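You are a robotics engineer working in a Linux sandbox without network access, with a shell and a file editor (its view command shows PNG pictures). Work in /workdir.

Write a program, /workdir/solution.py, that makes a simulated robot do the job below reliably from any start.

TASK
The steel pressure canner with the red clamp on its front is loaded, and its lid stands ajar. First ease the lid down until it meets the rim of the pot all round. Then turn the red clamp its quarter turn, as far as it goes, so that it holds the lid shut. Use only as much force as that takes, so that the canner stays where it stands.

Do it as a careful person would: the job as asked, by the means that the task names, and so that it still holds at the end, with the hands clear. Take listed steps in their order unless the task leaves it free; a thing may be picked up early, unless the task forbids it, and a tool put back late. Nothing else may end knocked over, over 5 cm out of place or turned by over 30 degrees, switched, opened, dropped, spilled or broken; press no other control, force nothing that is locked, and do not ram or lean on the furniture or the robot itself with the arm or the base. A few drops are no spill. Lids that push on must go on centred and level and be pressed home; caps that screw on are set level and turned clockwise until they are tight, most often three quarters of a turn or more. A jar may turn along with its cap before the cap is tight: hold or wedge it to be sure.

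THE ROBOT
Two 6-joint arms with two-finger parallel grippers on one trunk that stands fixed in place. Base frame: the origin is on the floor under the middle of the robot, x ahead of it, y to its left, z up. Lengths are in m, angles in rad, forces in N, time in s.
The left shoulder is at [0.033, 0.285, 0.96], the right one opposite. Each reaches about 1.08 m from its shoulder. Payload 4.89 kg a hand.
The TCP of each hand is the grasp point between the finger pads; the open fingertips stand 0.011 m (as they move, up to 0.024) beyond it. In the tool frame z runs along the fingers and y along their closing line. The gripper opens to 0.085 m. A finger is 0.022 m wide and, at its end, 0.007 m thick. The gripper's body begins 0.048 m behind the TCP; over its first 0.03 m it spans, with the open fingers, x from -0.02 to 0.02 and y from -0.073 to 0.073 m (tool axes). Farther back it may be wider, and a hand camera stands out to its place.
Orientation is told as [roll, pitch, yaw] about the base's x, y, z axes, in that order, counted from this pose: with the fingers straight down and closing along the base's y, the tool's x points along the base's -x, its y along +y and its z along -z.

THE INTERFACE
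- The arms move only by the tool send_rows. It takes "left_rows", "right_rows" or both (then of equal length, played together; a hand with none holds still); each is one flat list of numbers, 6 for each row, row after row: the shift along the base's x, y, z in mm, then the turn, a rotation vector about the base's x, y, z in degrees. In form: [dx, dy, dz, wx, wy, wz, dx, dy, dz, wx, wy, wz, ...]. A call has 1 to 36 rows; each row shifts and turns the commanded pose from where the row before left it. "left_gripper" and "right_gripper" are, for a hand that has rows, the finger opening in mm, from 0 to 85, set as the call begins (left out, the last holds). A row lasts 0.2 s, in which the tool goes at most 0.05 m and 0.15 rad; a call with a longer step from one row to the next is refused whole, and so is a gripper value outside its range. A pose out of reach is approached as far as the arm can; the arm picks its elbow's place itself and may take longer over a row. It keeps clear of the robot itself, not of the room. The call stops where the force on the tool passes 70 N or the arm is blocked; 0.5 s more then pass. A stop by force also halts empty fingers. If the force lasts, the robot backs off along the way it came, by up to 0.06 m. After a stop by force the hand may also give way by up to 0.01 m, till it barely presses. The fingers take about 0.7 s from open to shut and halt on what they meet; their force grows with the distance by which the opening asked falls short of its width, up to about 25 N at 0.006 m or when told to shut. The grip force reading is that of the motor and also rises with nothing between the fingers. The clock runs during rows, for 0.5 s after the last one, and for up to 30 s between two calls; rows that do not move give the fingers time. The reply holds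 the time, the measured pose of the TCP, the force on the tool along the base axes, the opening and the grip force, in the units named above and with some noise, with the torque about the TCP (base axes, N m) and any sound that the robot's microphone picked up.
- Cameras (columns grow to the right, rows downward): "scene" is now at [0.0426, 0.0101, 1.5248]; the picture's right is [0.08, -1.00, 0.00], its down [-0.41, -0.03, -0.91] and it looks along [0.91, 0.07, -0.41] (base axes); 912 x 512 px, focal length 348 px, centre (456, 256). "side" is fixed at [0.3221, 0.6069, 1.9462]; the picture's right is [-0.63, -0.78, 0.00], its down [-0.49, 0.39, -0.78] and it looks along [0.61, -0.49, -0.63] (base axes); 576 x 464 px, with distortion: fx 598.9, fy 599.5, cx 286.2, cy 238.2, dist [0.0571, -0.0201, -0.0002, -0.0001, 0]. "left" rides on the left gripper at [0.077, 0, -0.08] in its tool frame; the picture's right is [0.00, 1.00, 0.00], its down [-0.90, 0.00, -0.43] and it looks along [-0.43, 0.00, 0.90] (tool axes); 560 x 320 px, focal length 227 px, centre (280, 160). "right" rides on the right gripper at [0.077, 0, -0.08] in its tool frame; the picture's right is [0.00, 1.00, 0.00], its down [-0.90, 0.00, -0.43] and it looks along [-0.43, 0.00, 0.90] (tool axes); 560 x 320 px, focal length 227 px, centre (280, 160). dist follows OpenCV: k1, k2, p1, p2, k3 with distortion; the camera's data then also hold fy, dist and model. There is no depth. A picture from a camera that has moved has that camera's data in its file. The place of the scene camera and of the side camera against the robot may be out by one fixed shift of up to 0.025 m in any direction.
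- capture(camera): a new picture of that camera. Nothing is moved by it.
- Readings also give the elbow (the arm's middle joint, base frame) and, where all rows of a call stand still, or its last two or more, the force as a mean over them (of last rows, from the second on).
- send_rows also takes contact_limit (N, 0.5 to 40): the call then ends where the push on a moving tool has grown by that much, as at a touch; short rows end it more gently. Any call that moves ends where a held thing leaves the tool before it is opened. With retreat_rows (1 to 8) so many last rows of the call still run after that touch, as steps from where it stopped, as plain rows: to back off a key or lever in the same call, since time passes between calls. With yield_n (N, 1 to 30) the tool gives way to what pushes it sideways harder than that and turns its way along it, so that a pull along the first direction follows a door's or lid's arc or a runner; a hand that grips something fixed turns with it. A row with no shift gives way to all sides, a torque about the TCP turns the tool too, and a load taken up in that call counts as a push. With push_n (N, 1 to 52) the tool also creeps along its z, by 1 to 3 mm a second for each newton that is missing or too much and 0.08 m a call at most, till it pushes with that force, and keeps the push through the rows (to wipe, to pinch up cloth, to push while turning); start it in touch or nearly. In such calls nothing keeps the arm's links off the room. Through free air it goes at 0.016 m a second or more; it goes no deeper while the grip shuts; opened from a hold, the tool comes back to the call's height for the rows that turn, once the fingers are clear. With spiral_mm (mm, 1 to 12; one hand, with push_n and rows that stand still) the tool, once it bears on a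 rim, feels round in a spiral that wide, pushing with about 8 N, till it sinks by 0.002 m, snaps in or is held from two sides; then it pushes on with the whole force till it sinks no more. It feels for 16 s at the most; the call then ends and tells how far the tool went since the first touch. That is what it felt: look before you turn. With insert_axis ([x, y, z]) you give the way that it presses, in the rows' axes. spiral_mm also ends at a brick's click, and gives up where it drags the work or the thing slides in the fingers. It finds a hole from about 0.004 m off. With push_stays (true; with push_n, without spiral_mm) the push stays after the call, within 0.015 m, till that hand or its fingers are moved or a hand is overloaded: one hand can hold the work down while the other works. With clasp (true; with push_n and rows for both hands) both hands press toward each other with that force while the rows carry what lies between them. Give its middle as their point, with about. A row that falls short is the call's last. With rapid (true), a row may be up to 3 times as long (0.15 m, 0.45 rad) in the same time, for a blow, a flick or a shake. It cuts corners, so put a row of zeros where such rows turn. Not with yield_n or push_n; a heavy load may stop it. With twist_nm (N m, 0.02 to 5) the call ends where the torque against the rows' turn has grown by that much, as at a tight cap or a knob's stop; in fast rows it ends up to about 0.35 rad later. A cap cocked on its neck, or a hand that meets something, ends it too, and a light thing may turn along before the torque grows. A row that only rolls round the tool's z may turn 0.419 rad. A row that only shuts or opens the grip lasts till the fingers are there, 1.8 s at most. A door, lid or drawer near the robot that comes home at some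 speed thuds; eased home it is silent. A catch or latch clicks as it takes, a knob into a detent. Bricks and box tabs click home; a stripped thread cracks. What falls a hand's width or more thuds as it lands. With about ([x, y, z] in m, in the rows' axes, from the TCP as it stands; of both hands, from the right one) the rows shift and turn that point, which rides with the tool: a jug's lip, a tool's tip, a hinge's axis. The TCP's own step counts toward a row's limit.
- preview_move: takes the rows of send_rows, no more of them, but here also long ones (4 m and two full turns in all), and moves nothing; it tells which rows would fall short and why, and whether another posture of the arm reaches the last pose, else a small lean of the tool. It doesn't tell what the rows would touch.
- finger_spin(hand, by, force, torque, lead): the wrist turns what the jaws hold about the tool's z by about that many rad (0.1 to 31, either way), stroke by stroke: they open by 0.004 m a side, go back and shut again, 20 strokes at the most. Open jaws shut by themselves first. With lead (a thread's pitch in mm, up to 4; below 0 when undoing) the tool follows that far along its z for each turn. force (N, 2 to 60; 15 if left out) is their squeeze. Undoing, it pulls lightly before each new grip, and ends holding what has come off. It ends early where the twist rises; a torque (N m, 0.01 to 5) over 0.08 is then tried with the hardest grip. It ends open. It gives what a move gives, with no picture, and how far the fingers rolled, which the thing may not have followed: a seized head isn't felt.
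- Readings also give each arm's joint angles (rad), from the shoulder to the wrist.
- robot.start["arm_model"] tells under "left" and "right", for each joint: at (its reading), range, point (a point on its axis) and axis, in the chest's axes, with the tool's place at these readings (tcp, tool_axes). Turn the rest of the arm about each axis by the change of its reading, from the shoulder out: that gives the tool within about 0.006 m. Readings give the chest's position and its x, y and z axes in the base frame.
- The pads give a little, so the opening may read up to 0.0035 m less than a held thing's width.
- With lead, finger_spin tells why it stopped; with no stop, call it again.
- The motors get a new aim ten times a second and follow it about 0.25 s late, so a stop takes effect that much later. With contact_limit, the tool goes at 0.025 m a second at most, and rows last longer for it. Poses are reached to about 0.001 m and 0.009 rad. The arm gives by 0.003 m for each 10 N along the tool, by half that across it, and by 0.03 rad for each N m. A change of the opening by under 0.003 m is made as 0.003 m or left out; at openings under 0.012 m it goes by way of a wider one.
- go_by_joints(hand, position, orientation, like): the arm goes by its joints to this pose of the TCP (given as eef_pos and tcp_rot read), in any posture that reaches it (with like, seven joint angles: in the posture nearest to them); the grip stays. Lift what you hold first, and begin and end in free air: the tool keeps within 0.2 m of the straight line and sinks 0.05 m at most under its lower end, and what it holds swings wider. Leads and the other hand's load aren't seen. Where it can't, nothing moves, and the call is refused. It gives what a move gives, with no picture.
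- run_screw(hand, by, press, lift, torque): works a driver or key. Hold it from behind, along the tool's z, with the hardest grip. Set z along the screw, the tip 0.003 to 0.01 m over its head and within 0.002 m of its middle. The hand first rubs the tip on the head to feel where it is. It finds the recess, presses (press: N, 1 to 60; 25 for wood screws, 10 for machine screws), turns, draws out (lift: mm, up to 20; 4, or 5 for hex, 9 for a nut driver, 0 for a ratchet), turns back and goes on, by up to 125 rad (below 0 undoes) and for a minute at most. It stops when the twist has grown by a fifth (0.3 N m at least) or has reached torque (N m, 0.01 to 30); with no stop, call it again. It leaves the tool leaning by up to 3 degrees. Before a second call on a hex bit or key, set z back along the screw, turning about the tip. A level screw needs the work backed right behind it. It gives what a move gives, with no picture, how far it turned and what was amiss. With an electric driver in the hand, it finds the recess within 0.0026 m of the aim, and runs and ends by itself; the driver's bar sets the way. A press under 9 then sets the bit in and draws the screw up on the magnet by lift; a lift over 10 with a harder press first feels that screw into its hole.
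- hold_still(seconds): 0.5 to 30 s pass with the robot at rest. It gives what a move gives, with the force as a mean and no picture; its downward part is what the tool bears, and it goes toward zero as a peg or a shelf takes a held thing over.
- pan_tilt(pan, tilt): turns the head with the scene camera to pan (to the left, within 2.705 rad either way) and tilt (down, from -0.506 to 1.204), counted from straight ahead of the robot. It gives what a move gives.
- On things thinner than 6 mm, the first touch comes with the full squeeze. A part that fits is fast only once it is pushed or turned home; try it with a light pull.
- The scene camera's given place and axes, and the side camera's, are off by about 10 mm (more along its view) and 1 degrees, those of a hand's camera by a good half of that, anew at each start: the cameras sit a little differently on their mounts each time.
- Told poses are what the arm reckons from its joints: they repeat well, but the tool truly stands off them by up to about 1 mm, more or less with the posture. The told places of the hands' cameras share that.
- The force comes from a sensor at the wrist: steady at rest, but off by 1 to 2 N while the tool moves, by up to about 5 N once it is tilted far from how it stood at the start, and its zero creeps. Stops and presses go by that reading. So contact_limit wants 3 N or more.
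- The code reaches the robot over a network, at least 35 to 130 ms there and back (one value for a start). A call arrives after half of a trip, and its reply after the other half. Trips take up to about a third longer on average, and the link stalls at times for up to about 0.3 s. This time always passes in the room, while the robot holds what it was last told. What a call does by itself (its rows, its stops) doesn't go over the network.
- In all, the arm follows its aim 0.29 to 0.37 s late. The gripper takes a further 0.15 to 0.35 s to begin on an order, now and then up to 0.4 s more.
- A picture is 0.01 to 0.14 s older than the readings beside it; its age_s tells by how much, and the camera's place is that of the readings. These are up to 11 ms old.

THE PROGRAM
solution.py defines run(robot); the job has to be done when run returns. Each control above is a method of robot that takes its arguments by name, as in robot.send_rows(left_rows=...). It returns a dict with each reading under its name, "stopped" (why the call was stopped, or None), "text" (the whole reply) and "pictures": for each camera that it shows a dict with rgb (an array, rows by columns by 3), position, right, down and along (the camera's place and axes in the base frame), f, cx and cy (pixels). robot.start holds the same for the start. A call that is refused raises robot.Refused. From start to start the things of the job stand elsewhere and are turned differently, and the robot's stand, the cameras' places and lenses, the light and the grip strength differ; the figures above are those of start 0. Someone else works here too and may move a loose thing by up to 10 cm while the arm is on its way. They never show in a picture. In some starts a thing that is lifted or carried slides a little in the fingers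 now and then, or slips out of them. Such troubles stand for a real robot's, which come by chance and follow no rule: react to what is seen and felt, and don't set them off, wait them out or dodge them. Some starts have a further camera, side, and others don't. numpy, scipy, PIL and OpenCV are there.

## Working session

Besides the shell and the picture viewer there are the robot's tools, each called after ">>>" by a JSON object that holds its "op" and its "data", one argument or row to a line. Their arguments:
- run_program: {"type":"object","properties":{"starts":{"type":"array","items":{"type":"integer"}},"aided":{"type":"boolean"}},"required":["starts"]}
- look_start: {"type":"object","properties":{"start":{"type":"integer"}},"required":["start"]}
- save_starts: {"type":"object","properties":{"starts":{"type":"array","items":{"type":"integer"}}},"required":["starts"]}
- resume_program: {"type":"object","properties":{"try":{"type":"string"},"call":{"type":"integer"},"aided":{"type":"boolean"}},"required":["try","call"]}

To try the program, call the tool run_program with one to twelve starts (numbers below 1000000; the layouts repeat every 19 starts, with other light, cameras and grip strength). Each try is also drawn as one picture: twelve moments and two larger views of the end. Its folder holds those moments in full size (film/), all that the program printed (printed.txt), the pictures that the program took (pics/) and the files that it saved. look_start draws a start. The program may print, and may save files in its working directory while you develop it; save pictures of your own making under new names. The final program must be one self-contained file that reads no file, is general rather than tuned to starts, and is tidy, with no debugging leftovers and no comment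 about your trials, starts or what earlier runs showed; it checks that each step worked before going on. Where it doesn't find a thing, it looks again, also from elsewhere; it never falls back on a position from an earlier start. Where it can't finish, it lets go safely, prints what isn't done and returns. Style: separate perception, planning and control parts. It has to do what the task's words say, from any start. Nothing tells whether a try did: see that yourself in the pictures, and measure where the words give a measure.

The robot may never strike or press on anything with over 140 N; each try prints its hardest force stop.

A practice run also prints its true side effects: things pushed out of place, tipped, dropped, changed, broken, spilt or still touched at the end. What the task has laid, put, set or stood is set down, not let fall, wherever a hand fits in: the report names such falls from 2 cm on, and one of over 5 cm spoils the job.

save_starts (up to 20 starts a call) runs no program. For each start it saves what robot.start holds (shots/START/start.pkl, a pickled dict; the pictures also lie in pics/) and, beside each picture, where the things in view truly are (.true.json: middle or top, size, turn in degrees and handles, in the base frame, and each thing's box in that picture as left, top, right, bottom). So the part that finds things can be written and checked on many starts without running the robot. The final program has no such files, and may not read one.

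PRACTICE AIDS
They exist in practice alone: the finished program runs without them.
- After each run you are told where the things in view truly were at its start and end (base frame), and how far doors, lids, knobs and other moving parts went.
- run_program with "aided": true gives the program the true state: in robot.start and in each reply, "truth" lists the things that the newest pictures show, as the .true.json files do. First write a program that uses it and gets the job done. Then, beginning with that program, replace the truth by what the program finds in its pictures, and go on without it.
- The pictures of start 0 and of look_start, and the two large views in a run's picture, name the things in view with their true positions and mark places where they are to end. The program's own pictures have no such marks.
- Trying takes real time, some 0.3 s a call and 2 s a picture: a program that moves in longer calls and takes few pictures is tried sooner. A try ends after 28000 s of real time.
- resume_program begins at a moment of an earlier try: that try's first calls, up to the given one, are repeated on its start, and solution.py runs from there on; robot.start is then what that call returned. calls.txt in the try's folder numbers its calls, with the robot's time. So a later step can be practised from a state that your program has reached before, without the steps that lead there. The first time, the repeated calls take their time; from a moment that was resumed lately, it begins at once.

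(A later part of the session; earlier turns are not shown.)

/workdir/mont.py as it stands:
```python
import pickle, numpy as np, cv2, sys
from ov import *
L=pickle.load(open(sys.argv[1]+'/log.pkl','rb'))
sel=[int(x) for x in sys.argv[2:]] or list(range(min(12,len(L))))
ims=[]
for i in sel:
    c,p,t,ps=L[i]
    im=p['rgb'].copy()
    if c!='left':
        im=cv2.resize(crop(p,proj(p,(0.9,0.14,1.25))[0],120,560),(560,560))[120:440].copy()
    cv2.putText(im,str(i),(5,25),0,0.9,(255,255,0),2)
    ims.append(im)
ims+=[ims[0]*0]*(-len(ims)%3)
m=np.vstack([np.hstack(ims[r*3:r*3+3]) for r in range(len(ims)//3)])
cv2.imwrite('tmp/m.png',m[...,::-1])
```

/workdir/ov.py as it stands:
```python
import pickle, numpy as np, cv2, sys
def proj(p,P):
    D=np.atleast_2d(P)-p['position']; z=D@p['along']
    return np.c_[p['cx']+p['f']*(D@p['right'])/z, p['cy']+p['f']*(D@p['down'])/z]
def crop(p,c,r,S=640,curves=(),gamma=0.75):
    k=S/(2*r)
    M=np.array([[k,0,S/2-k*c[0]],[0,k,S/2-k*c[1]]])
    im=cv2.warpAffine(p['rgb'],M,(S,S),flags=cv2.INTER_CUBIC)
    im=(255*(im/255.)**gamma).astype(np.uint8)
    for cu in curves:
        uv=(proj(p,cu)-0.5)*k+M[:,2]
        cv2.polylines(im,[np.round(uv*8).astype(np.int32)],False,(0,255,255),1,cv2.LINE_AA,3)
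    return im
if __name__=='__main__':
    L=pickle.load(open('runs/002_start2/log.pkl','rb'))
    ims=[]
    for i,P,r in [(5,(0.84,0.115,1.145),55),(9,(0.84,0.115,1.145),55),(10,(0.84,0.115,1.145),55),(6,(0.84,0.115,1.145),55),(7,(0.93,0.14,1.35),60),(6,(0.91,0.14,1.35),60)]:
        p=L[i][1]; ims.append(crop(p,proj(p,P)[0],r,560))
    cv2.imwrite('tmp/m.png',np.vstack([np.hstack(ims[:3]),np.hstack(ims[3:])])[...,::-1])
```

>>> {"op": "run_program", "data": {
  "starts": [0,1,3],
  "aided": true
}}

```text
start 0: the program ran to its end; ended at 72 s after 39 calls; force stops 0; side effects: none; picture: runs/005_start0/film.png
truly, at the start (base frame, m): pressure canner lid middle [1.009, 0.183, 1.266], turned to 33.1 degrees (shut 0.0, open 100.0); canner lid clamp middle [0.851, 0.15, 1.145], turned to 90.0 degrees (shut 0.0, open 90.0); pressure canner middle [0.988, 0.182, 1.053], turned -88.0 degrees; morels jar middle [0.71, -0.3, 0.971], turned -90.0 degrees; apple chips jar middle [0.71, -0.19, 0.971], turned -90.0 degrees; stand mixer dial middle [0.849, -0.5, 1.179], turned to 0.0 degrees (shut 0.0, open 180.0); jar vacuum sealer seal button middle [0.86, -0.205, 0.958], slid to -0.0 (shut 0.0, open 0.002)
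truly, at the end (base frame, m): pressure canner lid middle [0.99, 0.182, 1.188], turned to -0.0 degrees (shut 0.0, open 100.0); canner lid clamp middle [0.851, 0.15, 1.145], turned to 90.0 degrees (shut 0.0, open 90.0); pressure canner middle [0.988, 0.182, 1.053], turned -88.0 degrees; canner steam valve middle [1.023, 0.133, 1.224], turned to 0.0 degrees (shut 0.0, open 90.0); pressure canner can button middle [0.844, 0.126, 0.962], slid to -0.0 (shut 0.0, open 0.002); salsa jar middle [0.993, 0.14, 1.062], turned -178.0 degrees; wax beans jar middle [0.989, 0.224, 1.062], turned -178.0 degrees; morels jar middle [0.71, -0.3, 0.971], turned -90.0 degrees; apple chips jar middle [0.71, -0.19, 0.971], turned -90.0 degrees; apple ring middle [0.71, 0.33, 0.918], turned 180.0 degrees; stand mixer dial middle [0.849, -0.5, 1.179], turned to 0.0 degrees (shut 0.0, open 180.0); apple ring middle [0.71, 0.405, 0.918], turned 180.0 degrees; jar vacuum sealer lid middle [0.998, -0.16, 1.134], turned to -0.0 degrees (shut 0.0, open 100.0); jar vacuum sealer seal button middle [0.86, -0.205, 0.958], slid to -0.0 (shut 0.0, open 0.002)
truly, parts that move: pressure canner lid turns from 0 (shut) to 100 (open) degrees: 33.1 at the start, -0 to 33.1 on the way, -0 at the end; canner lid clamp turns from 0 (shut) to 90 (open) degrees: 90 at the start, 90 to 90 on the way, 90 at the end; stand mixer dial turns from 0 (shut) to 180 (open) degrees: 0 at the start, 0 to 0 on the way, 0 at the end; jar vacuum sealer seal button slides from 0 (shut) to 2 (open) mm: -0 at the start, -0 to -0 on the way, -0 at the end; pressure canner can button slides from 0 (shut) to 2 (open) mm: -0 at the start, -0 to -0 on the way, -0 at the end; canner steam valve turns from 0 (shut) to 90 (open) degrees: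 0 at the start, 0 to 0 on the way, 0 at the end; dehydrator dial turns from 0 (shut) to 180 (open) degrees: 0 at the start, 0 to 0 on the way, 0 at the end; jar vacuum sealer lid turns from 0 (shut) to 100 (open) degrees: -0 at the start, -0 to -0 on the way, -0 at the end
1777, 1.3106] [-0.005, -1.075, 0.047] F [2.0, 0.7, 1.7] T [-0.13, 0.31, -0.05] w 0.0359 0.1 None [22.4, 90.0, [0.988, 0.182, 1.053]] []
[] ['stopped', 'text', 'truth', 'pictures']
a19 44.8 [0.8924, 0.1776, 1.3068] [-0.005, -1.084, 0.047] F [2.1, 0.8, 1.1] T [-0.16, 0.25, -0.07] w 0.0359 0.0 None [21.4, 90.0, [0.988, 0.182, 1.053]] []
wait 47.9 [0.8924, 0.1777, 1.3067] [-0.005, -1.084, 0.047] F [2.0, 0.4, 1.2] T [-0.13, 0.25, -0.02] w 0.0359 0.1 None [21.4, 90.0, [0.988, 0.182, 1.053]] []
[] ['stopped', 'text', 'truth', 'pictures']
a18 49.4 [0.8909, 0.1776, 1.3026] [-0.005, -1.084, 0.047] F [2.3, 0.9, 2.1] T [-0.14, 0.39, -0.08] w 0.0359 0.0 None [20.4, 90.0, [0.988, 0.182, 1.053]] []
wait 52.4 [0.8909, 0.1776, 1.3025] [-0.005, -1.084, 0.047] F [2.4, 0.7, 2.2] T [-0.14, 0.41, -0.06] w 0.0359 0.0 None [20.4, 90.0, [0.988, 0.182, 1.053]] []
[] ['stopped', 'text', 'truth', 'pictures']
a17 53.9 [0.8891, 0.1775, 1.2983] [0.014, -1.084, 0.031] F [2.4, 0.5, 2.3] T [-0.15, 0.43, -0.02] w 0.0359 0.2 None [19.3, 90.0, [0.988, 0.182, 1.053]] []
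wait 57.0 [0.8891, 0.1775, 1.2982] [0.014, -1.084, 0.031] F [2.1, 0.6, 2.4] T [-0.16, 0.42, -0.03] w 0.0359 0.0 None [19.3, 90.0, [0.988, 0.182, 1.053]] []
[] ['stopped', 'text', 'truth', 'pictures']
a16 58.4 [0.8867, 0.1774, 1.294] [-0.002, -1.079, 0.045] F [2.1, 1.2, 2.0] T [-0.19, 0.39, -0.14] w 0.0359 0.1 None [18.2, 90.0, [0.988, 0.182, 1.053]] []
wait 61.5 [0.8867, 0.1774, 1.2939] [-0.002, -1.079, 0.045] F [1.8, 1.1, 2.3] T [-0.18, 0.41, -0.12] w 0.0359 0.1 None [18.2, 90.0, [0.988, 0.182, 1.053]] []
[] ['stopped', 'text', 'truth', 'pictures']
a15 63.0 [0.886, 0.1776, 1.2903] [-0.002, -1.079, 0.045] F [2.4, 1.0, 2.0] T [-0.18, 0.4, -0.1] w 0.0359 0.1 None [17.3, 90.0, [0.988, 0.182, 1.053]] []
wait 66.0 [0.886, 0.1776, 1.2904] [-0.002, -1.079, 0.045] F [2.4, 0.8, 2.1] T [-0.16, 0.42, -0.08] w 0.0359 0.0 None [17.3, 90.0, [0.988, 0.182, 1.053]] []
[] ['stopped', 'text', 'truth', 'pictures']
a14 67.5 [0.8834, 0.1775, 1.2854] [-0.002, -1.087, 0.045] F [2.0, 1.3, 1.5] T [-0.21, 0.29, -0.14] w 0.0359 0.0 None [13.2, 90.0, [0.988, 0.182, 1.053]] []
wait 70.5 [0.8835, 0.1775, 1.2854] [-0.002, -1.087, 0.045] F [2.4, 1.1, 1.4] T [-0.2, 0.32, -0.11] w 0.0359 0.1 None [-0.0, 90.0, [0.988, 0.182, 1.053]] ['heard: thud']
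['heard: thud'] ['stopped', 'text', 'heard', 'truth', 'pictures']
goto 72.4 [0.7411, 0.1714, 1.2552] [0.0, -1.044, 0.04] F [2.5, 1.4, 1.2] T [-0.2, 0.3, -0.16] w 0.0851 0.1 None [-0.0, 90.0, [0.988, 0.182, 1.053]] []

start 1: the program ran to its end; ended at 76 s after 39 calls; force stops 0; side effects: none; picture: runs/005_start1/film.png
truly, at the start (base frame, m): pressure canner lid middle [0.994, 0.202, 1.266], turned to 33.1 degrees (shut 0.0, open 100.0); canner lid clamp middle [0.833, 0.191, 1.145], turned to 90.0 degrees (shut 0.0, open 90.0); pressure canner middle [0.973, 0.204, 1.053], turned -95.0 degrees; morels jar middle [0.71, -0.3, 0.971], turned -90.0 degrees; apple chips jar middle [0.71, -0.19, 0.971], turned -90.0 degrees; stand mixer dial middle [0.849, -0.5, 1.179], turned to 0.0 degrees (shut 0.0, open 180.0); jar vacuum sealer seal button middle [0.86, -0.205, 0.958], slid to -0.0 (shut 0.0, open 0.002)
truly, at the end (base frame, m): pressure canner lid middle [0.975, 0.204, 1.188], turned to -0.0 degrees (shut 0.0, open 100.0); canner lid clamp middle [0.833, 0.191, 1.145], turned to 90.0 degrees (shut 0.0, open 90.0); pressure canner middle [0.973, 0.204, 1.053], turned -95.0 degrees; canner steam valve middle [1.001, 0.151, 1.224], turned to 0.0 degrees (shut 0.0, open 90.0); pressure canner can button middle [0.822, 0.168, 0.962], slid to -0.0 (shut 0.0, open 0.002); salsa jar middle [0.972, 0.162, 1.062], turned 175.0 degrees; wax beans jar middle [0.98, 0.246, 1.062], turned 175.0 degrees; morels jar middle [0.71, -0.3, 0.971], turned -90.0 degrees; apple chips jar middle [0.71, -0.19, 0.971], turned -90.0 degrees; apple ring middle [0.71, 0.33, 0.918], turned 180.0 degrees; apple ring middle [0.71, 0.405, 0.918],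 turned 180.0 degrees; dehydrator dial middle [0.789, 0.64, 1.21], turned to 0.0 degrees (shut 0.0, open 180.0); apple ring middle [0.71, 0.48, 0.918], turned 180.0 degrees; jar vacuum sealer seal button middle [0.86, -0.205, 0.958], slid to -0.0 (shut 0.0, open 0.002)
truly, parts that move: pressure canner lid turns from 0 (shut) to 100 (open) degrees: 33.1 at the start, -0 to 33.1 on the way, -0 at the end; canner lid clamp turns from 0 (shut) to 90 (open) degrees: 90 at the start, 90 to 90 on the way, 90 at the end; stand mixer dial turns from 0 (shut) to 180 (open) degrees: 0 at the start, 0 to 0 on the way, 0 at the end; jar vacuum sealer seal button slides from 0 (shut) to 2 (open) mm: -0 at the start, -0 to -0 on the way, -0 at the end; pressure canner can button slides from 0 (shut) to 2 (open) mm: -0 at the start, -0 to -0 on the way, -0 at the end; canner steam valve turns from 0 (shut) to 90 (open) degrees: 0 at the start, 0 to 0 on the way, 0 at the end; dehydrator dial turns from 0 (shut) to 180 (open) degrees: 0 at the start, 0 to 0 on the way, 0 at the end; jar vacuum sealer lid turns from 0 (shut) to 100 (open) degrees: -0 at the start, -0 to -0 on the way, -0 at the end
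.9 [0.8794, 0.2131, 1.3114] [-0.009, -1.082, -0.086] F [3.9, -2.5, 2.2] T [0.23, 0.64, 0.29] w 0.0359 0.0 None [22.6, 90.0, [0.973, 0.204, 1.053]] []
[] ['stopped', 'text', 'truth', 'pictures']
a19 47.5 [0.8769, 0.2134, 1.3069] [0.014, -1.089, -0.107] F [3.9, -2.6, 2.1] T [0.22, 0.63, 0.29] w 0.0359 0.0 None [21.5, 90.0, [0.973, 0.204, 1.053]] []
wait 50.6 [0.877, 0.2134, 1.3068] [0.014, -1.087, -0.107] F [3.9, -2.6, 1.7] T [0.21, 0.58, 0.29] w 0.0359 0.0 None [21.4, 90.0, [0.973, 0.204, 1.053]] []
[] ['stopped', 'text', 'truth', 'pictures']
a18 52.2 [0.8755, 0.2128, 1.3025] [0.007, -1.081, -0.101] F [4.0, -2.2, 2.3] T [0.2, 0.66, 0.23] w 0.0359 0.1 None [20.3, 90.0, [0.973, 0.204, 1.053]] []
wait 55.3 [0.8755, 0.2128, 1.3025] [0.009, -1.081, -0.101] F [3.8, -2.4, 2.2] T [0.21, 0.63, 0.26] w 0.0359 0.1 None [20.3, 90.0, [0.973, 0.204, 1.053]] []
[] ['stopped', 'text', 'truth', 'pictures']
a17 56.9 [0.874, 0.2138, 1.2984] [-0.009, -1.082, -0.077] F [3.8, -2.5, 2.3] T [0.2, 0.62, 0.28] w 0.0359 0.1 None [19.3, 90.0, [0.973, 0.204, 1.053]] []
wait 60.1 [0.874, 0.2138, 1.2985] [-0.011, -1.082, -0.077] F [3.9, -2.5, 2.4] T [0.21, 0.64, 0.29] w 0.0359 0.1 None [19.3, 90.0, [0.973, 0.204, 1.053]] []
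[] ['stopped', 'text', 'truth', 'pictures']
a16 61.6 [0.8717, 0.2132, 1.2941] [-0.011, -1.082, -0.085] F [4.3, -2.7, 2.5] T [0.24, 0.7, 0.31] w 0.0359 0.1 None [18.2, 90.0, [0.973, 0.204, 1.053]] []
wait 64.8 [0.8717, 0.2132, 1.2941] [-0.009, -1.082, -0.085] F [4.2, -2.3, 2.0] T [0.2, 0.63, 0.26] w 0.0359 0.0 None [18.2, 90.0, [0.973, 0.204, 1.053]] []
[] ['stopped', 'text', 'truth', 'pictures']
a15 66.4 [0.8705, 0.214, 1.29] [0.009, -1.08, -0.101] F [3.9, -2.2, 2.8] T [0.2, 0.72, 0.24] w 0.0359 0.1 None [17.2, 90.0, [0.973, 0.204, 1.053]] []
wait 69.5 [0.8705, 0.214, 1.29] [0.007, -1.08, -0.101] F [3.7, -2.5, 2.5] T [0.22, 0.67, 0.28] w 0.0359 0.0 None [17.2, 90.0, [0.973, 0.204, 1.053]] []
[] ['stopped', 'text', 'truth', 'pictures']
a14 71.1 [0.8683, 0.2147, 1.2857] [0.007, -1.08, -0.101] F [3.8, -2.2, 2.4] T [0.2, 0.67, 0.24] w 0.0359 0.1 None [15.3, 90.0, [0.973, 0.204, 1.053]] []
wait 74.2 [0.8683, 0.2148, 1.2856] [0.007, -1.08, -0.101] F [3.8, -2.4, 2.3] T [0.21, 0.65, 0.28] w 0.0359 0.0 None [-0.0, 90.0, [0.973, 0.204, 1.053]] ['heard: thud']
['heard: thud'] ['stopped', 'text', 'heard', 'truth', 'pictures']
goto 76.2 [0.7272, 0.227, 1.2546] [-0.002, -1.053, -0.093] F [3.8, -2.7, 2.0] T [0.25, 0.61, 0.27] w 0.0846 0.1 None [-0.0, 90.0, [0.973, 0.204, 1.053]] []

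start 3: the program ran to its end; ended at 80 s after 41 calls; force stops 0; side effects: none; picture: runs/005_start3/film.png
truly, at the start (base frame, m): pressure canner lid middle [1.001, 0.14, 1.27], turned to 35.0 degrees (shut 0.0, open 100.0); canner lid clamp middle [0.839, 0.114, 1.145], turned to 90.0 degrees (shut 0.0, open 90.0); pressure canner middle [0.976, 0.14, 1.053], turned -90.0 degrees; apple chips jar middle [0.71, -0.24, 0.971], turned -90.0 degrees; morels jar middle [0.71, -0.35, 0.971], turned -90.0 degrees; stand mixer dial middle [0.849, -0.55, 1.179], turned to 0.0 degrees (shut 0.0, open 180.0); jar vacuum sealer seal button middle [0.86, -0.255, 0.958], slid to -0.0 (shut 0.0, open 0.002)
truly, at the end (base frame, m): pressure canner lid middle [0.979, 0.14, 1.188], turned to -0.0 degrees (shut 0.0, open 100.0); canner lid clamp middle [0.839, 0.114, 1.145], turned to 90.0 degrees (shut 0.0, open 90.0); pressure canner middle [0.976, 0.14, 1.053], turned -90.0 degrees; canner steam valve middle [1.01, 0.09, 1.224], turned to 0.0 degrees (shut 0.0, open 90.0); pressure canner can button middle [0.83, 0.09, 0.962], slid to -0.0 (shut 0.0, open 0.002); wax beans jar middle [0.98, 0.182, 1.062], turned 180.0 degrees; salsa jar middle [0.98, 0.098, 1.062], turned 180.0 degrees; apple chips jar middle [0.71, -0.24, 0.971], turned -90.0 degrees; morels jar middle [0.71, -0.35, 0.971], turned -90.0 degrees; apple ring middle [0.71, 0.28, 0.918], turned 180.0 degrees; apple ring middle [0.71, 0.355, 0.918], turned 180.0 degrees; stand mixer dial middle [0.849, -0.55, 1.179], turned to 0.0 degrees (shut 0.0, open 180.0); jar vacuum sealer seal button middle [0.86, -0.255, 0.958], slid to -0.0 (shut 0.0, open 0.002); apple ring middle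 [0.71, 0.43, 0.918], turned 180.0 degrees
truly, parts that move: pressure canner lid turns from 0 (shut) to 100 (open) degrees: 35 at the start, -0 to 35 on the way, -0 at the end; canner lid clamp turns from 0 (shut) to 90 (open) degrees: 90 at the start, 90 to 90 on the way, 90 at the end; stand mixer dial turns from 0 (shut) to 180 (open) degrees: 0 at the start, 0 to 0 on the way, 0 at the end; jar vacuum sealer seal button slides from 0 (shut) to 2 (open) mm: -0 at the start, -0 to -0 on the way, -0 at the end; pressure canner can button slides from 0 (shut) to 2 (open) mm: -0 at the start, -0 to -0 on the way, -0 at the end; canner steam valve turns from 0 (shut) to 90 (open) degrees: 0 at the start, 0 to 0 on the way, 0 at the end; dehydrator dial turns from 0 (shut) to 180 (open) degrees: 0 at the start, 0 to 0 on the way, 0 at the end; jar vacuum sealer lid turns from 0 (shut) to 100 (open) degrees: -0 at the start, -0 to -0 on the way, -0 at the end

wait 49.7 [0.8819, 0.14, 1.3067] [0.005, -1.08, -0.002] F [1.4, 2.7, 1.5] T [-0.18, 0.34, -0.4] w 0.0359 0.0 None [21.4, 90.0, [0.976, 0.14, 1.053]] []
[] ['stopped', 'text', 'truth', 'pictures']
a18 51.4 [0.879, 0.14, 1.3028] [0.005, -1.082, -0.002] F [1.5, 2.2, 1.2] T [-0.15, 0.31, -0.34] w 0.0359 0.1 None [20.4, 90.0, [0.976, 0.14, 1.053]] []
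wait 54.6 [0.8791, 0.14, 1.3026] [0.006, -1.08, -0.002] F [1.7, 2.1, 1.2] T [-0.14, 0.33, -0.33] w 0.0359 0.0 None [20.3, 90.0, [0.976, 0.14, 1.053]] []
[] ['stopped', 'text', 'truth', 'pictures']
a17 56.1 [0.8779, 0.1397, 1.298] [-0.014, -1.082, 0.005] F [1.8, 2.3, 1.5] T [-0.15, 0.37, -0.37] w 0.0359 0.0 None [19.2, 90.0, [0.976, 0.14, 1.053]] []
wait 59.3 [0.8779, 0.1397, 1.298] [-0.014, -1.082, 0.005] F [1.8, 2.4, 1.4] T [-0.14, 0.35, -0.38] w 0.0359 0.1 None [19.2, 90.0, [0.976, 0.14, 1.053]] []
[] ['stopped', 'text', 'truth', 'pictures']
a16 60.8 [0.8757, 0.1407, 1.2945] [0.005, -1.082, -0.002] F [1.5, 2.3, 1.2] T [-0.15, 0.31, -0.35] w 0.0359 0.1 None [18.3, 90.0, [0.976, 0.14, 1.053]] []
wait 64.0 [0.8757, 0.1407, 1.2945] [0.005, -1.082, -0.002] F [1.9, 2.5, 1.3] T [-0.16, 0.34, -0.39] w 0.0359 0.0 None [18.3, 90.0, [0.976, 0.14, 1.053]] []
[] ['stopped', 'text', 'truth', 'pictures']
a15 65.5 [0.8742, 0.1401, 1.2897] [0.005, -1.082, -0.002] F [1.4, 2.4, 1.0] T [-0.16, 0.26, -0.37] w 0.0359 0.1 None [17.0, 90.0, [0.976, 0.14, 1.053]] []
wait 68.7 [0.8742, 0.1401, 1.2897] [0.005, -1.08, -0.002] F [1.7, 2.2, 1.3] T [-0.14, 0.32, -0.34] w 0.0359 0.1 None [17.0, 90.0, [0.976, 0.14, 1.053]] []
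[] ['stopped', 'text', 'truth', 'pictures']
a14 70.3 [0.8724, 0.1397, 1.2857] [0.005, -1.082, -0.002] F [1.9, 2.9, 0.8] T [-0.19, 0.29, -0.43] w 0.0359 0.1 None [16.1, 90.0, [0.976, 0.14, 1.053]] []
wait 73.4 [0.8724, 0.1397, 1.2856] [0.005, -1.082, -0.002] F [2.0, 2.7, 1.2] T [-0.18, 0.35, -0.4] w 0.0359 0.1 None [16.1, 90.0, [0.976, 0.14, 1.053]] []
[] ['stopped', 'text', 'truth', 'pictures']
a13 75.0 [0.8713, 0.14, 1.2813] [-0.014, -1.082, 0.005] F [2.3, 1.8, 1.0] T [-0.12, 0.33, -0.3] w 0.0359 0.0 None [5.3, 90.0, [0.976, 0.14, 1.053]] []
wait 78.1 [0.8713, 0.1401, 1.2813] [-0.014, -1.082, 0.005] F [2.5, 2.0, 1.1] T [-0.14, 0.36, -0.32] w 0.0359 0.0 None [-0.0, 90.0, [0.976, 0.14, 1.053]] ['heard: thud']
['heard: thud'] ['stopped', 'text', 'heard', 'truth', 'pictures']
goto 80.1 [0.7292, 0.1401, 1.255] [0.0, -1.051, 0.004] F [2.4, 2.3, 0.8] T [-0.16, 0.32, -0.34] w 0.0853 0.1 None [-0.0, 90.0, [0.976, 0.14, 1.053]] []
```

```bash
cd /workdir; for s in 0 1 3; do grep -B2 -A1 "^pinch" runs/005_start$s/printed.txt | cut -c1-220; done; python3 mont.py runs/005_start1 0 1 2 3 4 5 6 7 8
```

```text
goto 17.1 [0.8549, 0.176, 1.3942] [0.014, -1.079, 0.031] F [2.4, 0.6, 2.2] T [-0.15, 0.41, -0.04] w 0.0355 0.0 None [33.1, 90.0, [0.988, 0.182, 1.053]] []
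goto 20.0 [0.892, 0.178, 1.3683] [-0.003, -1.079, 0.047] F [2.0, 1.1, 1.8] T [-0.19, 0.34, -0.12] w 0.0355 0.0 None [33.1, 90.0, [0.988, 0.182, 1.053]] []
pinch 22.6 [0.892, 0.1781, 1.3683] [-0.003, -1.079, 0.047] F [1.9, 1.0, 1.8] T [-0.18, 0.32, -0.1] w 0.0 19.9 None [33.1, 90.0, [0.988, 0.182, 1.053]] []
open 25.1 [0.892, 0.1781, 1.3683] [-0.003, -1.079, 0.047] F [2.2, 1.3, 1.7] T [-0.2, 0.34, -0.15] w 0.0359 0.1 None [33.1, 90.0, [0.988, 0.182, 1.053]] []
goto 18.5 [0.8407, 0.2168, 1.3946] [0.002, -1.075, -0.096] F [3.4, -2.4, 1.9] T [0.2, 0.58, 0.25] w 0.0363 0.0 None [33.1, 90.0, [0.973, 0.204, 1.053]] []
goto 21.4 [0.8768, 0.2131, 1.3675] [0.009, -1.082, -0.101] F [3.7, -2.2, 2.1] T [0.18, 0.61, 0.22] w 0.0363 0.1 None [33.1, 90.0, [0.973, 0.204, 1.053]] []
pinch 24.1 [0.8768, 0.2131, 1.3674] [0.009, -1.082, -0.101] F [3.6, -2.3, 2.0] T [0.19, 0.6, 0.25] w 0.0 21.1 None [33.1, 90.0, [0.973, 0.204, 1.053]] []
open 26.6 [0.8768, 0.2131, 1.3674] [0.009, -1.082, -0.101] F [3.4, -2.7, 1.9] T [0.21, 0.58, 0.3] w 0.0359 0.2 None [33.1, 90.0, [0.973, 0.204, 1.053]] []
goto 17.6 [0.851, 0.1403, 1.4023] [-0.014, -1.045, 0.014] F [1.5, 1.6, 0.9] T [-0.1, 0.28, -0.27] w 0.0359 0.0 None [35.0, 90.0, [0.976, 0.14, 1.053]] []
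goto 20.4 [0.8865, 0.1398, 1.376] [0.003, -1.046, -0.002] F [1.4, 2.1, 0.7] T [-0.15, 0.23, -0.32] w 0.0359 0.0 None [35.0, 90.0, [0.976, 0.14, 1.053]] []
pinch 22.9 [0.8865, 0.1398, 1.3759] [0.003, -1.046, -0.002] F [1.3, 2.1, 0.8] T [-0.15, 0.24, -0.32] w 0.0 25.3 None [35.0, 90.0, [0.976, 0.14, 1.053]] []
open 25.5 [0.8865, 0.1398, 1.3759] [0.003, -1.046, -0.002] F [1.2, 2.1, 0.8] T [-0.15, 0.23, -0.32] w 0.0359 0.0 None [35.0, 90.0, [0.976, 0.14, 1.053]] []
```

View /workdir/tmp/m.png

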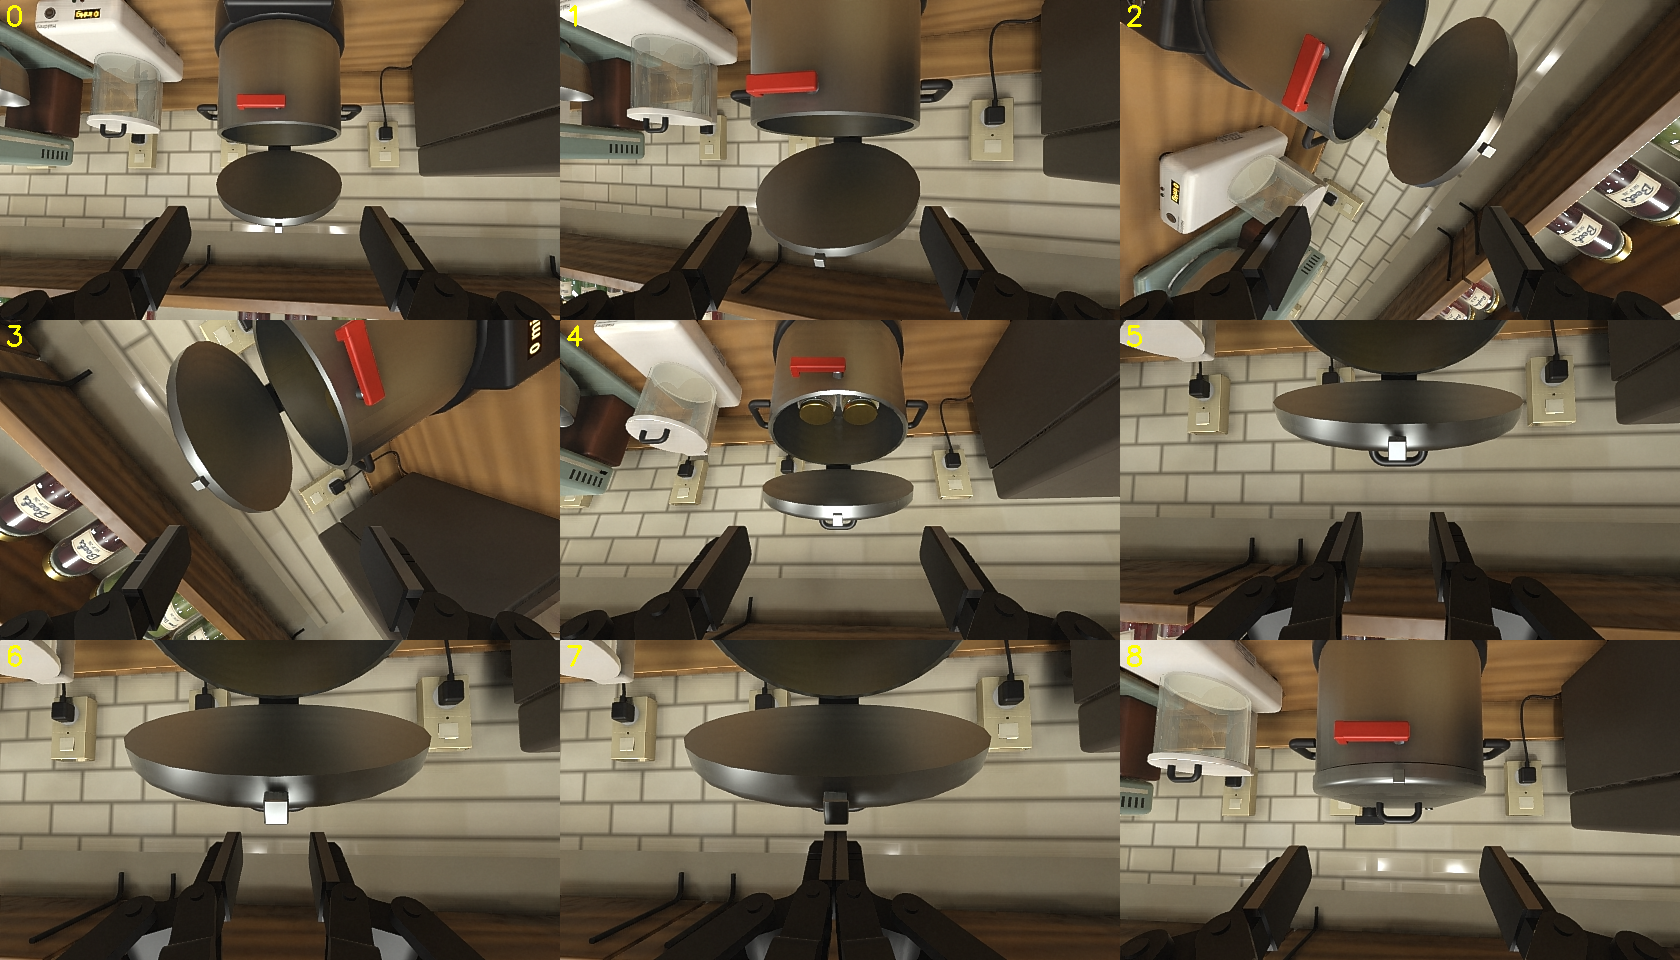

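```bash
cd /workdir; cat > geo0.py <<'E'
from ov import *
O=np.array([0.98,0.14,1.195])
t=np.linspace(0,2*np.pi,100)
def ring(R,z): return np.c_[R*np.cos(t),R*np.sin(t),z+0*t]
def lid(P,a):
    a=np.radians(a); c,s=np.cos(a),np.sin(a); Q=P-[0.14,0,0]
    return np.c_[0.14+Q[:,0]*c+Q[:,2]*s,Q[:,1],-Q[:,0]*s+Q[:,2]*c]
L=pickle.load(open('runs/002_start2/log.pkl','rb')); M=pickle.load(open('runs/004_start2/log.pkl','rb')); N=pickle.load(open('runs/003_start2/log.pkl','rb'))
ims=[]
for p,a,P,r in [(L[2][1],35,(0.9,.14,1.23),130),(L[7][1],35,(0.92,.14,1.28),160),(L[8][1],35,(0.95,.14,1.2),130),(M[0][1],24.5,(0.9,.14,1.28),160),(M[7][1],0,(0.9,.14,1.2),130),(N[9][1],0,(0.9,.14,1.18),130)]:
    cu=[ring(0.125,-0.016),ring(0.125,-0.19),lid(ring(0.129,-0.015),a),lid(ring(0.129,0.002),a),lid(ring(0.03,0.018),a),lid(np.array([[-0.06,-0.025,0],[-0.06,-0.025,0.035],[-0.06,0.025,0.035],[-0.06,0.025,0]]),a)]
    ims.append(crop(p,proj(p,P)[0],r,600,[c+O for c in cu]))
cv2.imwrite('tmp/m.png',np.vstack([np.hstack(ims[:3]),np.hstack(ims[3:])])[...,::-1])
E
python3 geo0.py
```

```text
(no output)
```

View /workdir/tmp/m.png

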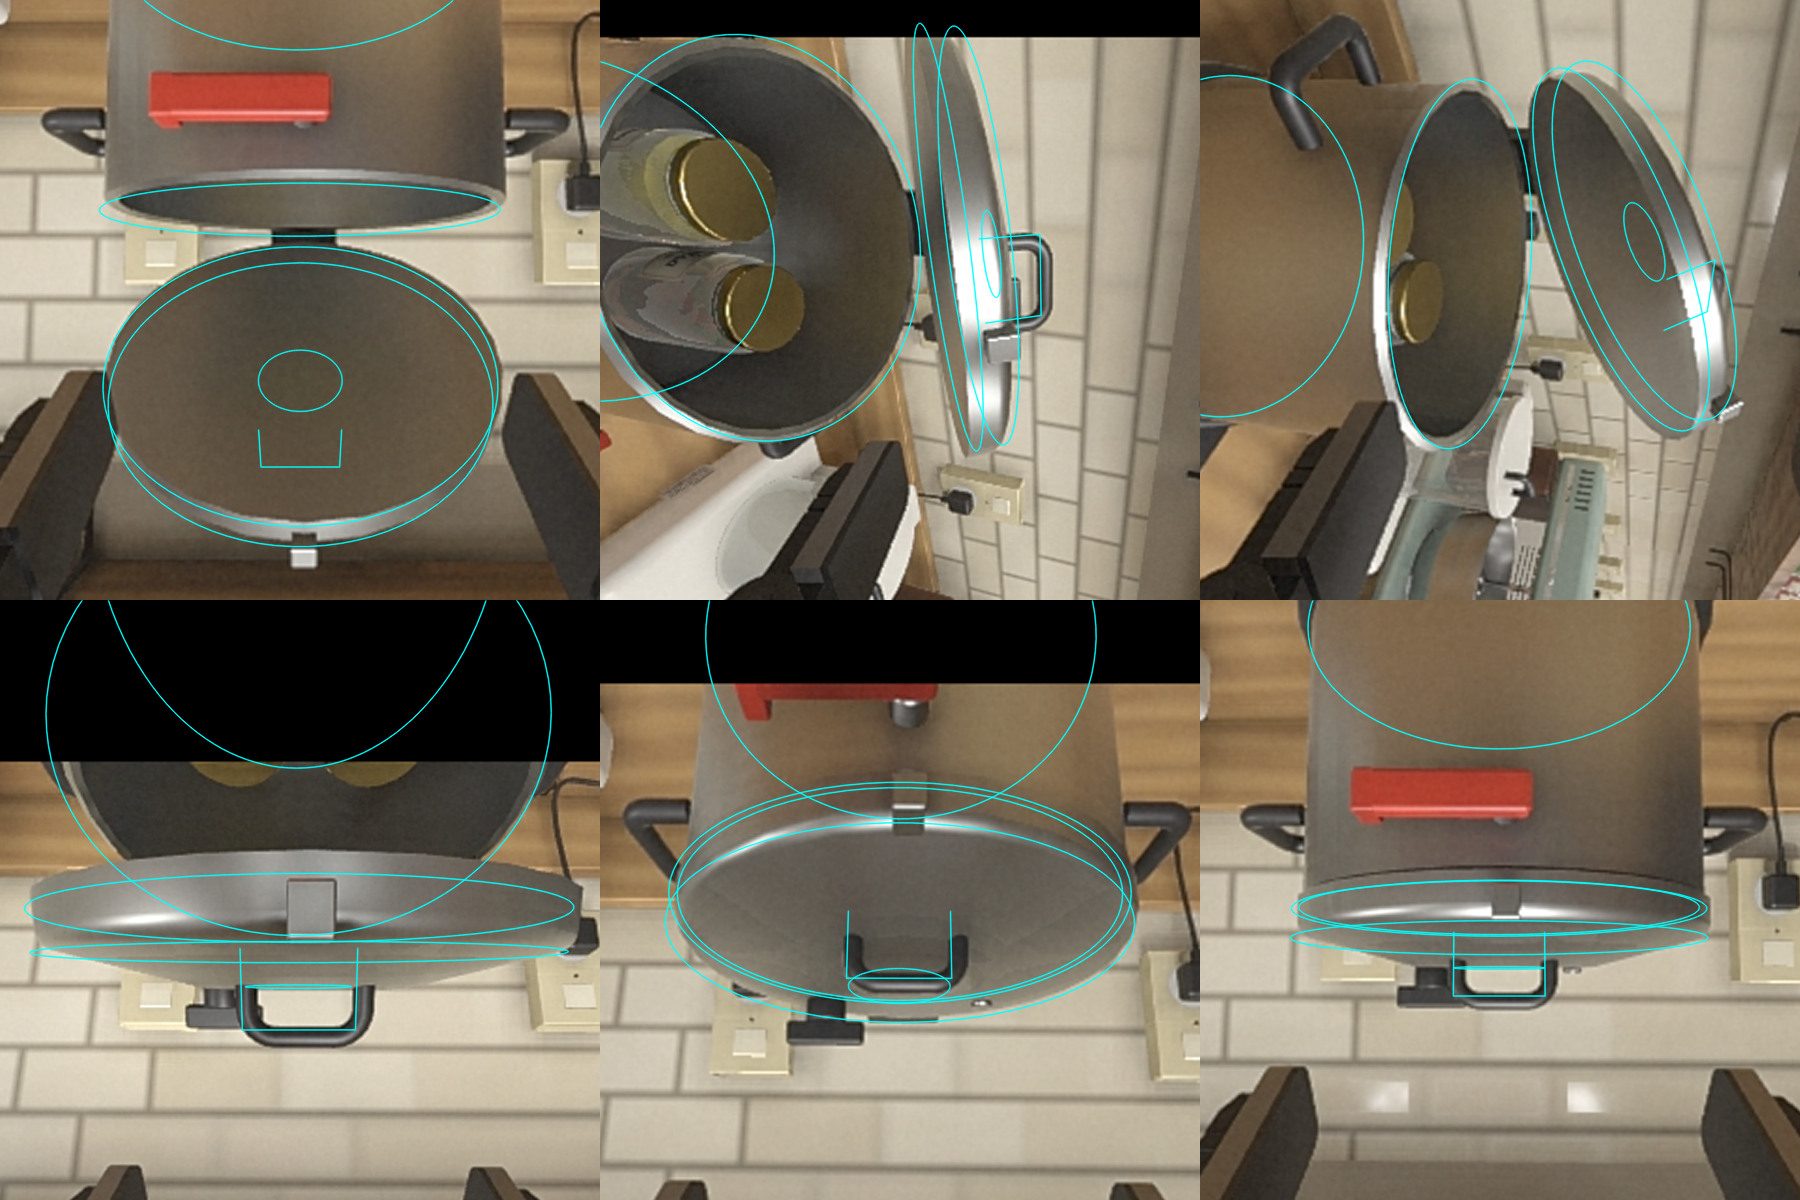

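```bash
cd /workdir; cat > shapefit.py <<'E'
import pickle, numpy as np, cv2, itertools, sys
from scipy.spatial.transform import Rotation as Rot
from scipy.optimize import least_squares
from scipy.ndimage import map_coordinates
S0=dict(pR=0.125,pTop=-0.021,pBot=-0.19,lR=0.129,l0=-0.019,l1=-0.003,lR2=0.122,l2=0.003,lApex=0.022,lR3=0.02,
        bx0=-0.152,bx1=-0.140,bw=0.009,b0=-0.009,b1=0.065,k0=0.056,kx=-0.128,kw=0.009,hx=-0.06,hz=0.035,hy=0.02,hr=0.004,tx=-0.14,t0=-0.012,t1=0.004,tw=0.006)
def ring(R,z,n=48):
    t=np.arange(n)*2*np.pi/n; return np.c_[R*np.cos(t),R*np.sin(t),z+0*t]
def box(lo,hi,b):
    out=[]
    for s in itertools.product((0,1),repeat=3):
        c=np.where(s,hi,lo); inn=np.where(s,-b,b)
        for k in range(3):
            d=inn.copy(); d[k]=0; out.append(c+d)
    return np.array(out)
def bodies(S,st):
    pot=np.r_[ring(S['pR'],S['pTop']),ring(S['pR'],S['pBot'])]
    lid=np.r_[ring(S['lR'],S['l0']),ring(S['lR'],S['l1']),ring(S['lR2'],S['l2']),ring(S['lR3'],S['lApex'])]
    under=ring(S['lR'],S['l0'])
    c=ring(S['hr'],0,12); grip=np.r_[[S['hx'],-S['hy'],S['hz']]+c[:,[0,2,1]],[S['hx'],S['hy'],S['hz']]+c[:,[0,2,1]]]
    tab=box([S['tx'],-S['tw'],S['t0']],[-0.122,S['tw'],S['t1']],0.0005)
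    bar=box([S['bx0'],-S['bw'],S['b0']],[S['bx1'],S['bw'],S['b1']],0.0013)
    hook=box([S['bx0'],-S['kw'],S['k0']],[S['kx'],S['kw'],S['b1']],0.0005)
    Rl=Rot.from_rotvec([0,st[4],0]).as_matrix(); Rv=Rot.from_rotvec([st[5],0,0]).as_matrix(); Rz=Rot.from_rotvec([0,0,st[3]]).as_matrix()
    H=np.array([0.14,0,0]); L=lambda P:(P-H)@Rl.T+H; V=lambda P:P@Rv.T+[0,0,-0.05]
    B=dict(pot=pot,lid=L(lid),under=L(under),grip=L(grip),tab=L(tab),bar=V(bar),hook=V(hook))
    return {k:v@Rz.T+st[:3] for k,v in B.items()}
class View:
    def __init__(s,p):
        s.p=p; s.o=np.array(p['position']); s.A=np.array([p['right'],p['down'],p['along']]); s.f=p['f']; s.c=np.array([p['cx'],p['cy']])-0.5
        s.im=cv2.GaussianBlur(p['rgb'].astype(np.float32),(0,0),0.6)
        s.red=(s.im[...,0]-1.5*s.im[...,1])[...,None]
    def proj(s,P,m):
        q=((P-s.o)@s.A.T-m[:3])@Rot.from_rotvec(m[3:]).as_matrix()
        return q[:,:2]/np.maximum(q[:,2:],0.01)*s.f+s.c
def inside(poly,pts,mar):
    e=np.roll(poly,-1,0)-poly; n=np.c_[e[:,1],-e[:,0]]; n/=np.linalg.norm(n,axis=1)[:,None]+1e-9
    return ((pts@n.T-(poly*n).sum(1))<mar).all(1)
HID=dict(pot=['lid','bar','hook'],lid=['pot','bar','hook','tab','grip'],under=['pot','bar','hook','tab'],grip=['lid','tab'],tab=['lid','hook'],bar=['hook'],hook=['bar'])
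def match(v,S,st,m,R):
    B=bodies(S,st); U={k:v.proj(P,m) for k,P in B.items()}
    Hh={k:cv2.convexHull(u.astype(np.float32),returnPoints=False)[:,0] for k,u in U.items()}
    out=[]
    for k in B:
        if k=='under':
            n=np.cross(B[k][0]-B[k][24],B[k][12]-B[k][36]); n/=np.linalg.norm(n)
            if (v.o-B[k][0])@n>-0.02: continue
        i=Hh[k]; j=np.roll(i,-1); u=U[k]; d=u[j]-u[i]; l=np.linalg.norm(d,axis=1); c=np.r_[0,np.cumsum(l)]
        s=np.arange(1,c[-1],4 if k in('pot','lid','under') else 2); e=np.searchsorted(c,s)-1; t=((s-c[e])/l[e])[:,None]
        pt=u[i[e]]*(1-t)+u[j[e]]*t; n=np.c_[d[e,1],-d[e,0]]/l[e,None]
        ok=(pt>R+2).all(1)&(pt<np.array(v.im.shape[1::-1])-R-3).all(1)
        ok&=~((pt[:,1]>195)&(np.abs(pt[:,0]-280)>60-(0 if v.w>0.08 else 60)))
        for o in HID[k]: ok&=~inside(U[o][Hh[o]],pt,-0.5 if k in('bar','hook') else 2)
        if not ok.any(): continue
        pt,n,e,t=pt[ok],n[ok],e[ok],t[ok]
        off=np.arange(-R,R+.01,0.25); xy=(pt[:,None]+off[None,:,None]*n[:,None]).astype(np.float32)
        img=v.red if k in('bar','hook') else v.im
        pr=np.stack([map_coordinates(img[...,ch],[xy[...,1],xy[...,0]],order=1) for ch in range(img.shape[2])],-1)
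        g=pr[:,4:]-pr[:,:-4]; g=np.maximum(-g[...,0],0) if img is v.red else np.linalg.norm(g,axis=2)
        a=g.argmax(1); good=(g.max(1)>10)&(a>0)&(a<g.shape[1]-1)
        tg=pt+off[2:-2][a][:,None]*n
        out.append((k,i[e][good],j[e][good],t[good],n[good],tg[good]))
    return out
def resid(v,S,st,m,M):
    B=bodies(S,st); r=[]
    for k,i,j,t,n,tg in M:
        u=v.proj(B[k],m); r.append(((u[i]*(1-t)+u[j]*t-tg)*n).sum(1))
    return np.concatenate(r) if r else np.zeros(0)
def load():
    D=[]
    for run,cam,sel in [('002_start2',0,range(12)),('003_start2',0,[0,5,8,9]),('004_start2',0,[0,7,8,9,15,16]),('005_start0',1,[0,1,2,3,4,5,8]),('005_start1',2,[0,1,2,3,4,5,8]),('005_start3',3,[0,1,2,3,4,5,8])]:
        L=pickle.load(open(f'runs/{run}/log.pkl','rb'))
        for i in sel:
            c,p,tr,ps=L[i]; T={t['name']:t for t in tr}
            H=np.array(T['pressure canner lid']['pivot']); C=np.array(T['canner lid clamp']['pivot'])
            st=np.r_[(H+C)[:2]/2,H[2],np.arctan2(*(H-C)[1::-1]),np.radians(T['pressure canner lid']['now']),np.radians(T['canner lid clamp']['now'])]
            v=View(p); v.w=0.085 if not ((run[:3]=='003' and i<9) or (run[:3]=='004' and i in(8,9,15)) or (run[:3]=='005' and i==5)) else 0.04
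            D.append((v,st,cam))
    return D
if __name__=='__main__':
    D=load(); keys=list(S0); x=np.r_[[S0[k] for k in keys],np.zeros(24)]; x0=x.copy(); nk=len(keys)
    sig=np.r_[[0.003]*nk,([0.004]*3+[0.01]*3)*4]
    for R in [9,6,4,3,2.5,2.5]:
        S=dict(zip(keys,x)); Ms=[match(v,S,st,x[nk+6*c:nk+6*c+6],R) for v,st,c in D]
        def f(x):
            S=dict(zip(keys,x))
            return np.concatenate([resid(v,S,st,x[nk+6*c:nk+6*c+6],M) for (v,st,c),M in zip(D,Ms)]+[(x-x0)/sig])
        x=least_squares(f,x,loss='cauchy',f_scale=max(R/4,0.6),x_scale=sig,max_nfev=5).x
        r=f(x); print(R,len(r),np.median(np.abs(r)),flush=True)
    print({k:round(float(v),4) for k,v in zip(keys,x)}); print(np.round(x[nk:].reshape(4,6)*[1000,1000,1000,57.3,57.3,57.3],2))
    pickle.dump((dict(zip(keys,x)),x[nk:].reshape(4,6)),open('tmp/shape.pkl','wb'))
E
time python3 shapefit.py
```

```text
9 13921 0.7709497050394729
6 13557 0.4255316854773641
4 13718 0.34124752590443924
3 13931 0.27950127989526763
2.5 13833 0.26106453670337276
2.5 13827 0.25676627586266054
{'pR': 0.1248, 'pTop': -0.0249, 'pBot': -0.1914, 'lR': 0.1273, 'l0': -0.0234, 'l1': -0.0075, 'lR2': 0.123, 'l2': -0.0023, 'lApex': 0.0242, 'lR3': 0.0204, 'bx0': -0.1477, 'bx1': -0.139, 'bw': 0.0089, 'b0': -0.0095, 'b1': 0.0519, 'k0': 0.0594, 'kx': -0.1305, 'kw': 0.0086, 'hx': -0.0596, 'hz': 0.0346, 'hy': 0.0229, 'hr': 0.0049, 'tx': -0.1364, 't0': -0.0165, 't1': -0.0018, 'tw': 0.0054}
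[[-2.83 -4.64  2.62 -0.28 -0.02 -0.28]
 [-0.59  0.29 -3.31  0.53  0.32  0.15]
 [ 2.3   2.11  2.06  0.57 -0.21 -0.17]
 [-1.57  2.88  1.64  0.28  0.09 -0.47]]
real	0m33.721s
user	0m36.954s
sys	0m0.406s
```

```bash
cd /workdir; sed -i "s/pTop=-0.021/pTop=-0.025/; s/l0=-0.019,l1=-0.003,lR2=0.122,l2=0.003/l0=-0.0235,l1=-0.0075,lR2=0.123,l2=-0.002/; s/bx0=-0.152,bx1=-0.140/bx0=-0.148,bx1=-0.139/; s/b1=0.065,k0=0.056,kx=-0.128/b1=0.060,k0=0.052,kx=-0.131/; s/tx=-0.14,t0=-0.012,t1=0.004/tx=-0.1365,t0=-0.0165,t1=-0.002/" shapefit.py; python3 shapefit.py; cat > shapeview.py <<'E'
from shapefit import *
S,mm=pickle.load(open('tmp/shape.pkl','rb')); D=load()
def draw(v,st,m,P,r,Sz=600):
    c=v.proj(np.array([P]),m)[0]; k=Sz/(2*r); M=np.array([[k,0,Sz/2-k*c[0]],[0,k,Sz/2-k*c[1]]])
    im=cv2.warpAffine(v.p['rgb'],M,(Sz,Sz),flags=cv2.INTER_CUBIC); im=(255*(im/255.)**0.75).astype(np.uint8)
    for kk,B in bodies(S,st).items():
        h=cv2.convexHull((v.proj(B,m)*k+M[:,2]).astype(np.float32))
        cv2.polylines(im,[np.round(h*8).astype(np.int32)],True,(0,255,255),1,cv2.LINE_AA,3)
    return im
ims=[draw(D[i][0],D[i][1],mm[D[i][2]],P,r) for i,P,r in [(6,(0.84,.115,1.145),55),(7,(0.92,.14,1.28),160),(10,(0.84,.115,1.145),55),(16,(0.9,.14,1.28),160),(17,(0.9,.14,1.2),130),(21,(0.87,.14,1.18),100)]]
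cv2.imwrite('tmp/m.png',np.vstack([np.hstack(ims[:3]),np.hstack(ims[3:])])[...,::-1])
E
python3 shapeview.py
```

```text
9 14001 1.284578936646049
6 14076 0.5657287639477493
4 14194 0.3750429894922828
3 14130 0.32211369607387974
2.5 14099 0.28878893823738155
2.5 11673 0.2751866409150383
{'pR': 0.1248, 'pTop': -0.0249, 'pBot': -0.1914, 'lR': 0.1272, 'l0': -0.0234, 'l1': -0.0075, 'lR2': 0.123, 'l2': -0.002, 'lApex': 0.0843, 'lR3': 0.199, 'bx0': -0.1477, 'bx1': -0.139, 'bw': 0.0089, 'b0': -0.0095, 'b1': 0.0604, 'k0': 0.0511, 'kx': -0.1306, 'kw': 0.0086, 'hx': -0.06, 'hz': 0.035, 'hy': 0.0951, 'hr': 0.004, 'tx': -0.1365, 't0': -0.0165, 't1': -0.002, 'tw': 0.006}
[[-2.79 -4.63  2.61 -0.28 -0.03 -0.26]
 [-0.56  0.3  -3.31  0.53  0.32  0.15]
 [ 2.56  2.08  1.93  0.56 -0.23 -0.2 ]
 [-1.65  2.82  1.65  0.28  0.1  -0.46]]
```

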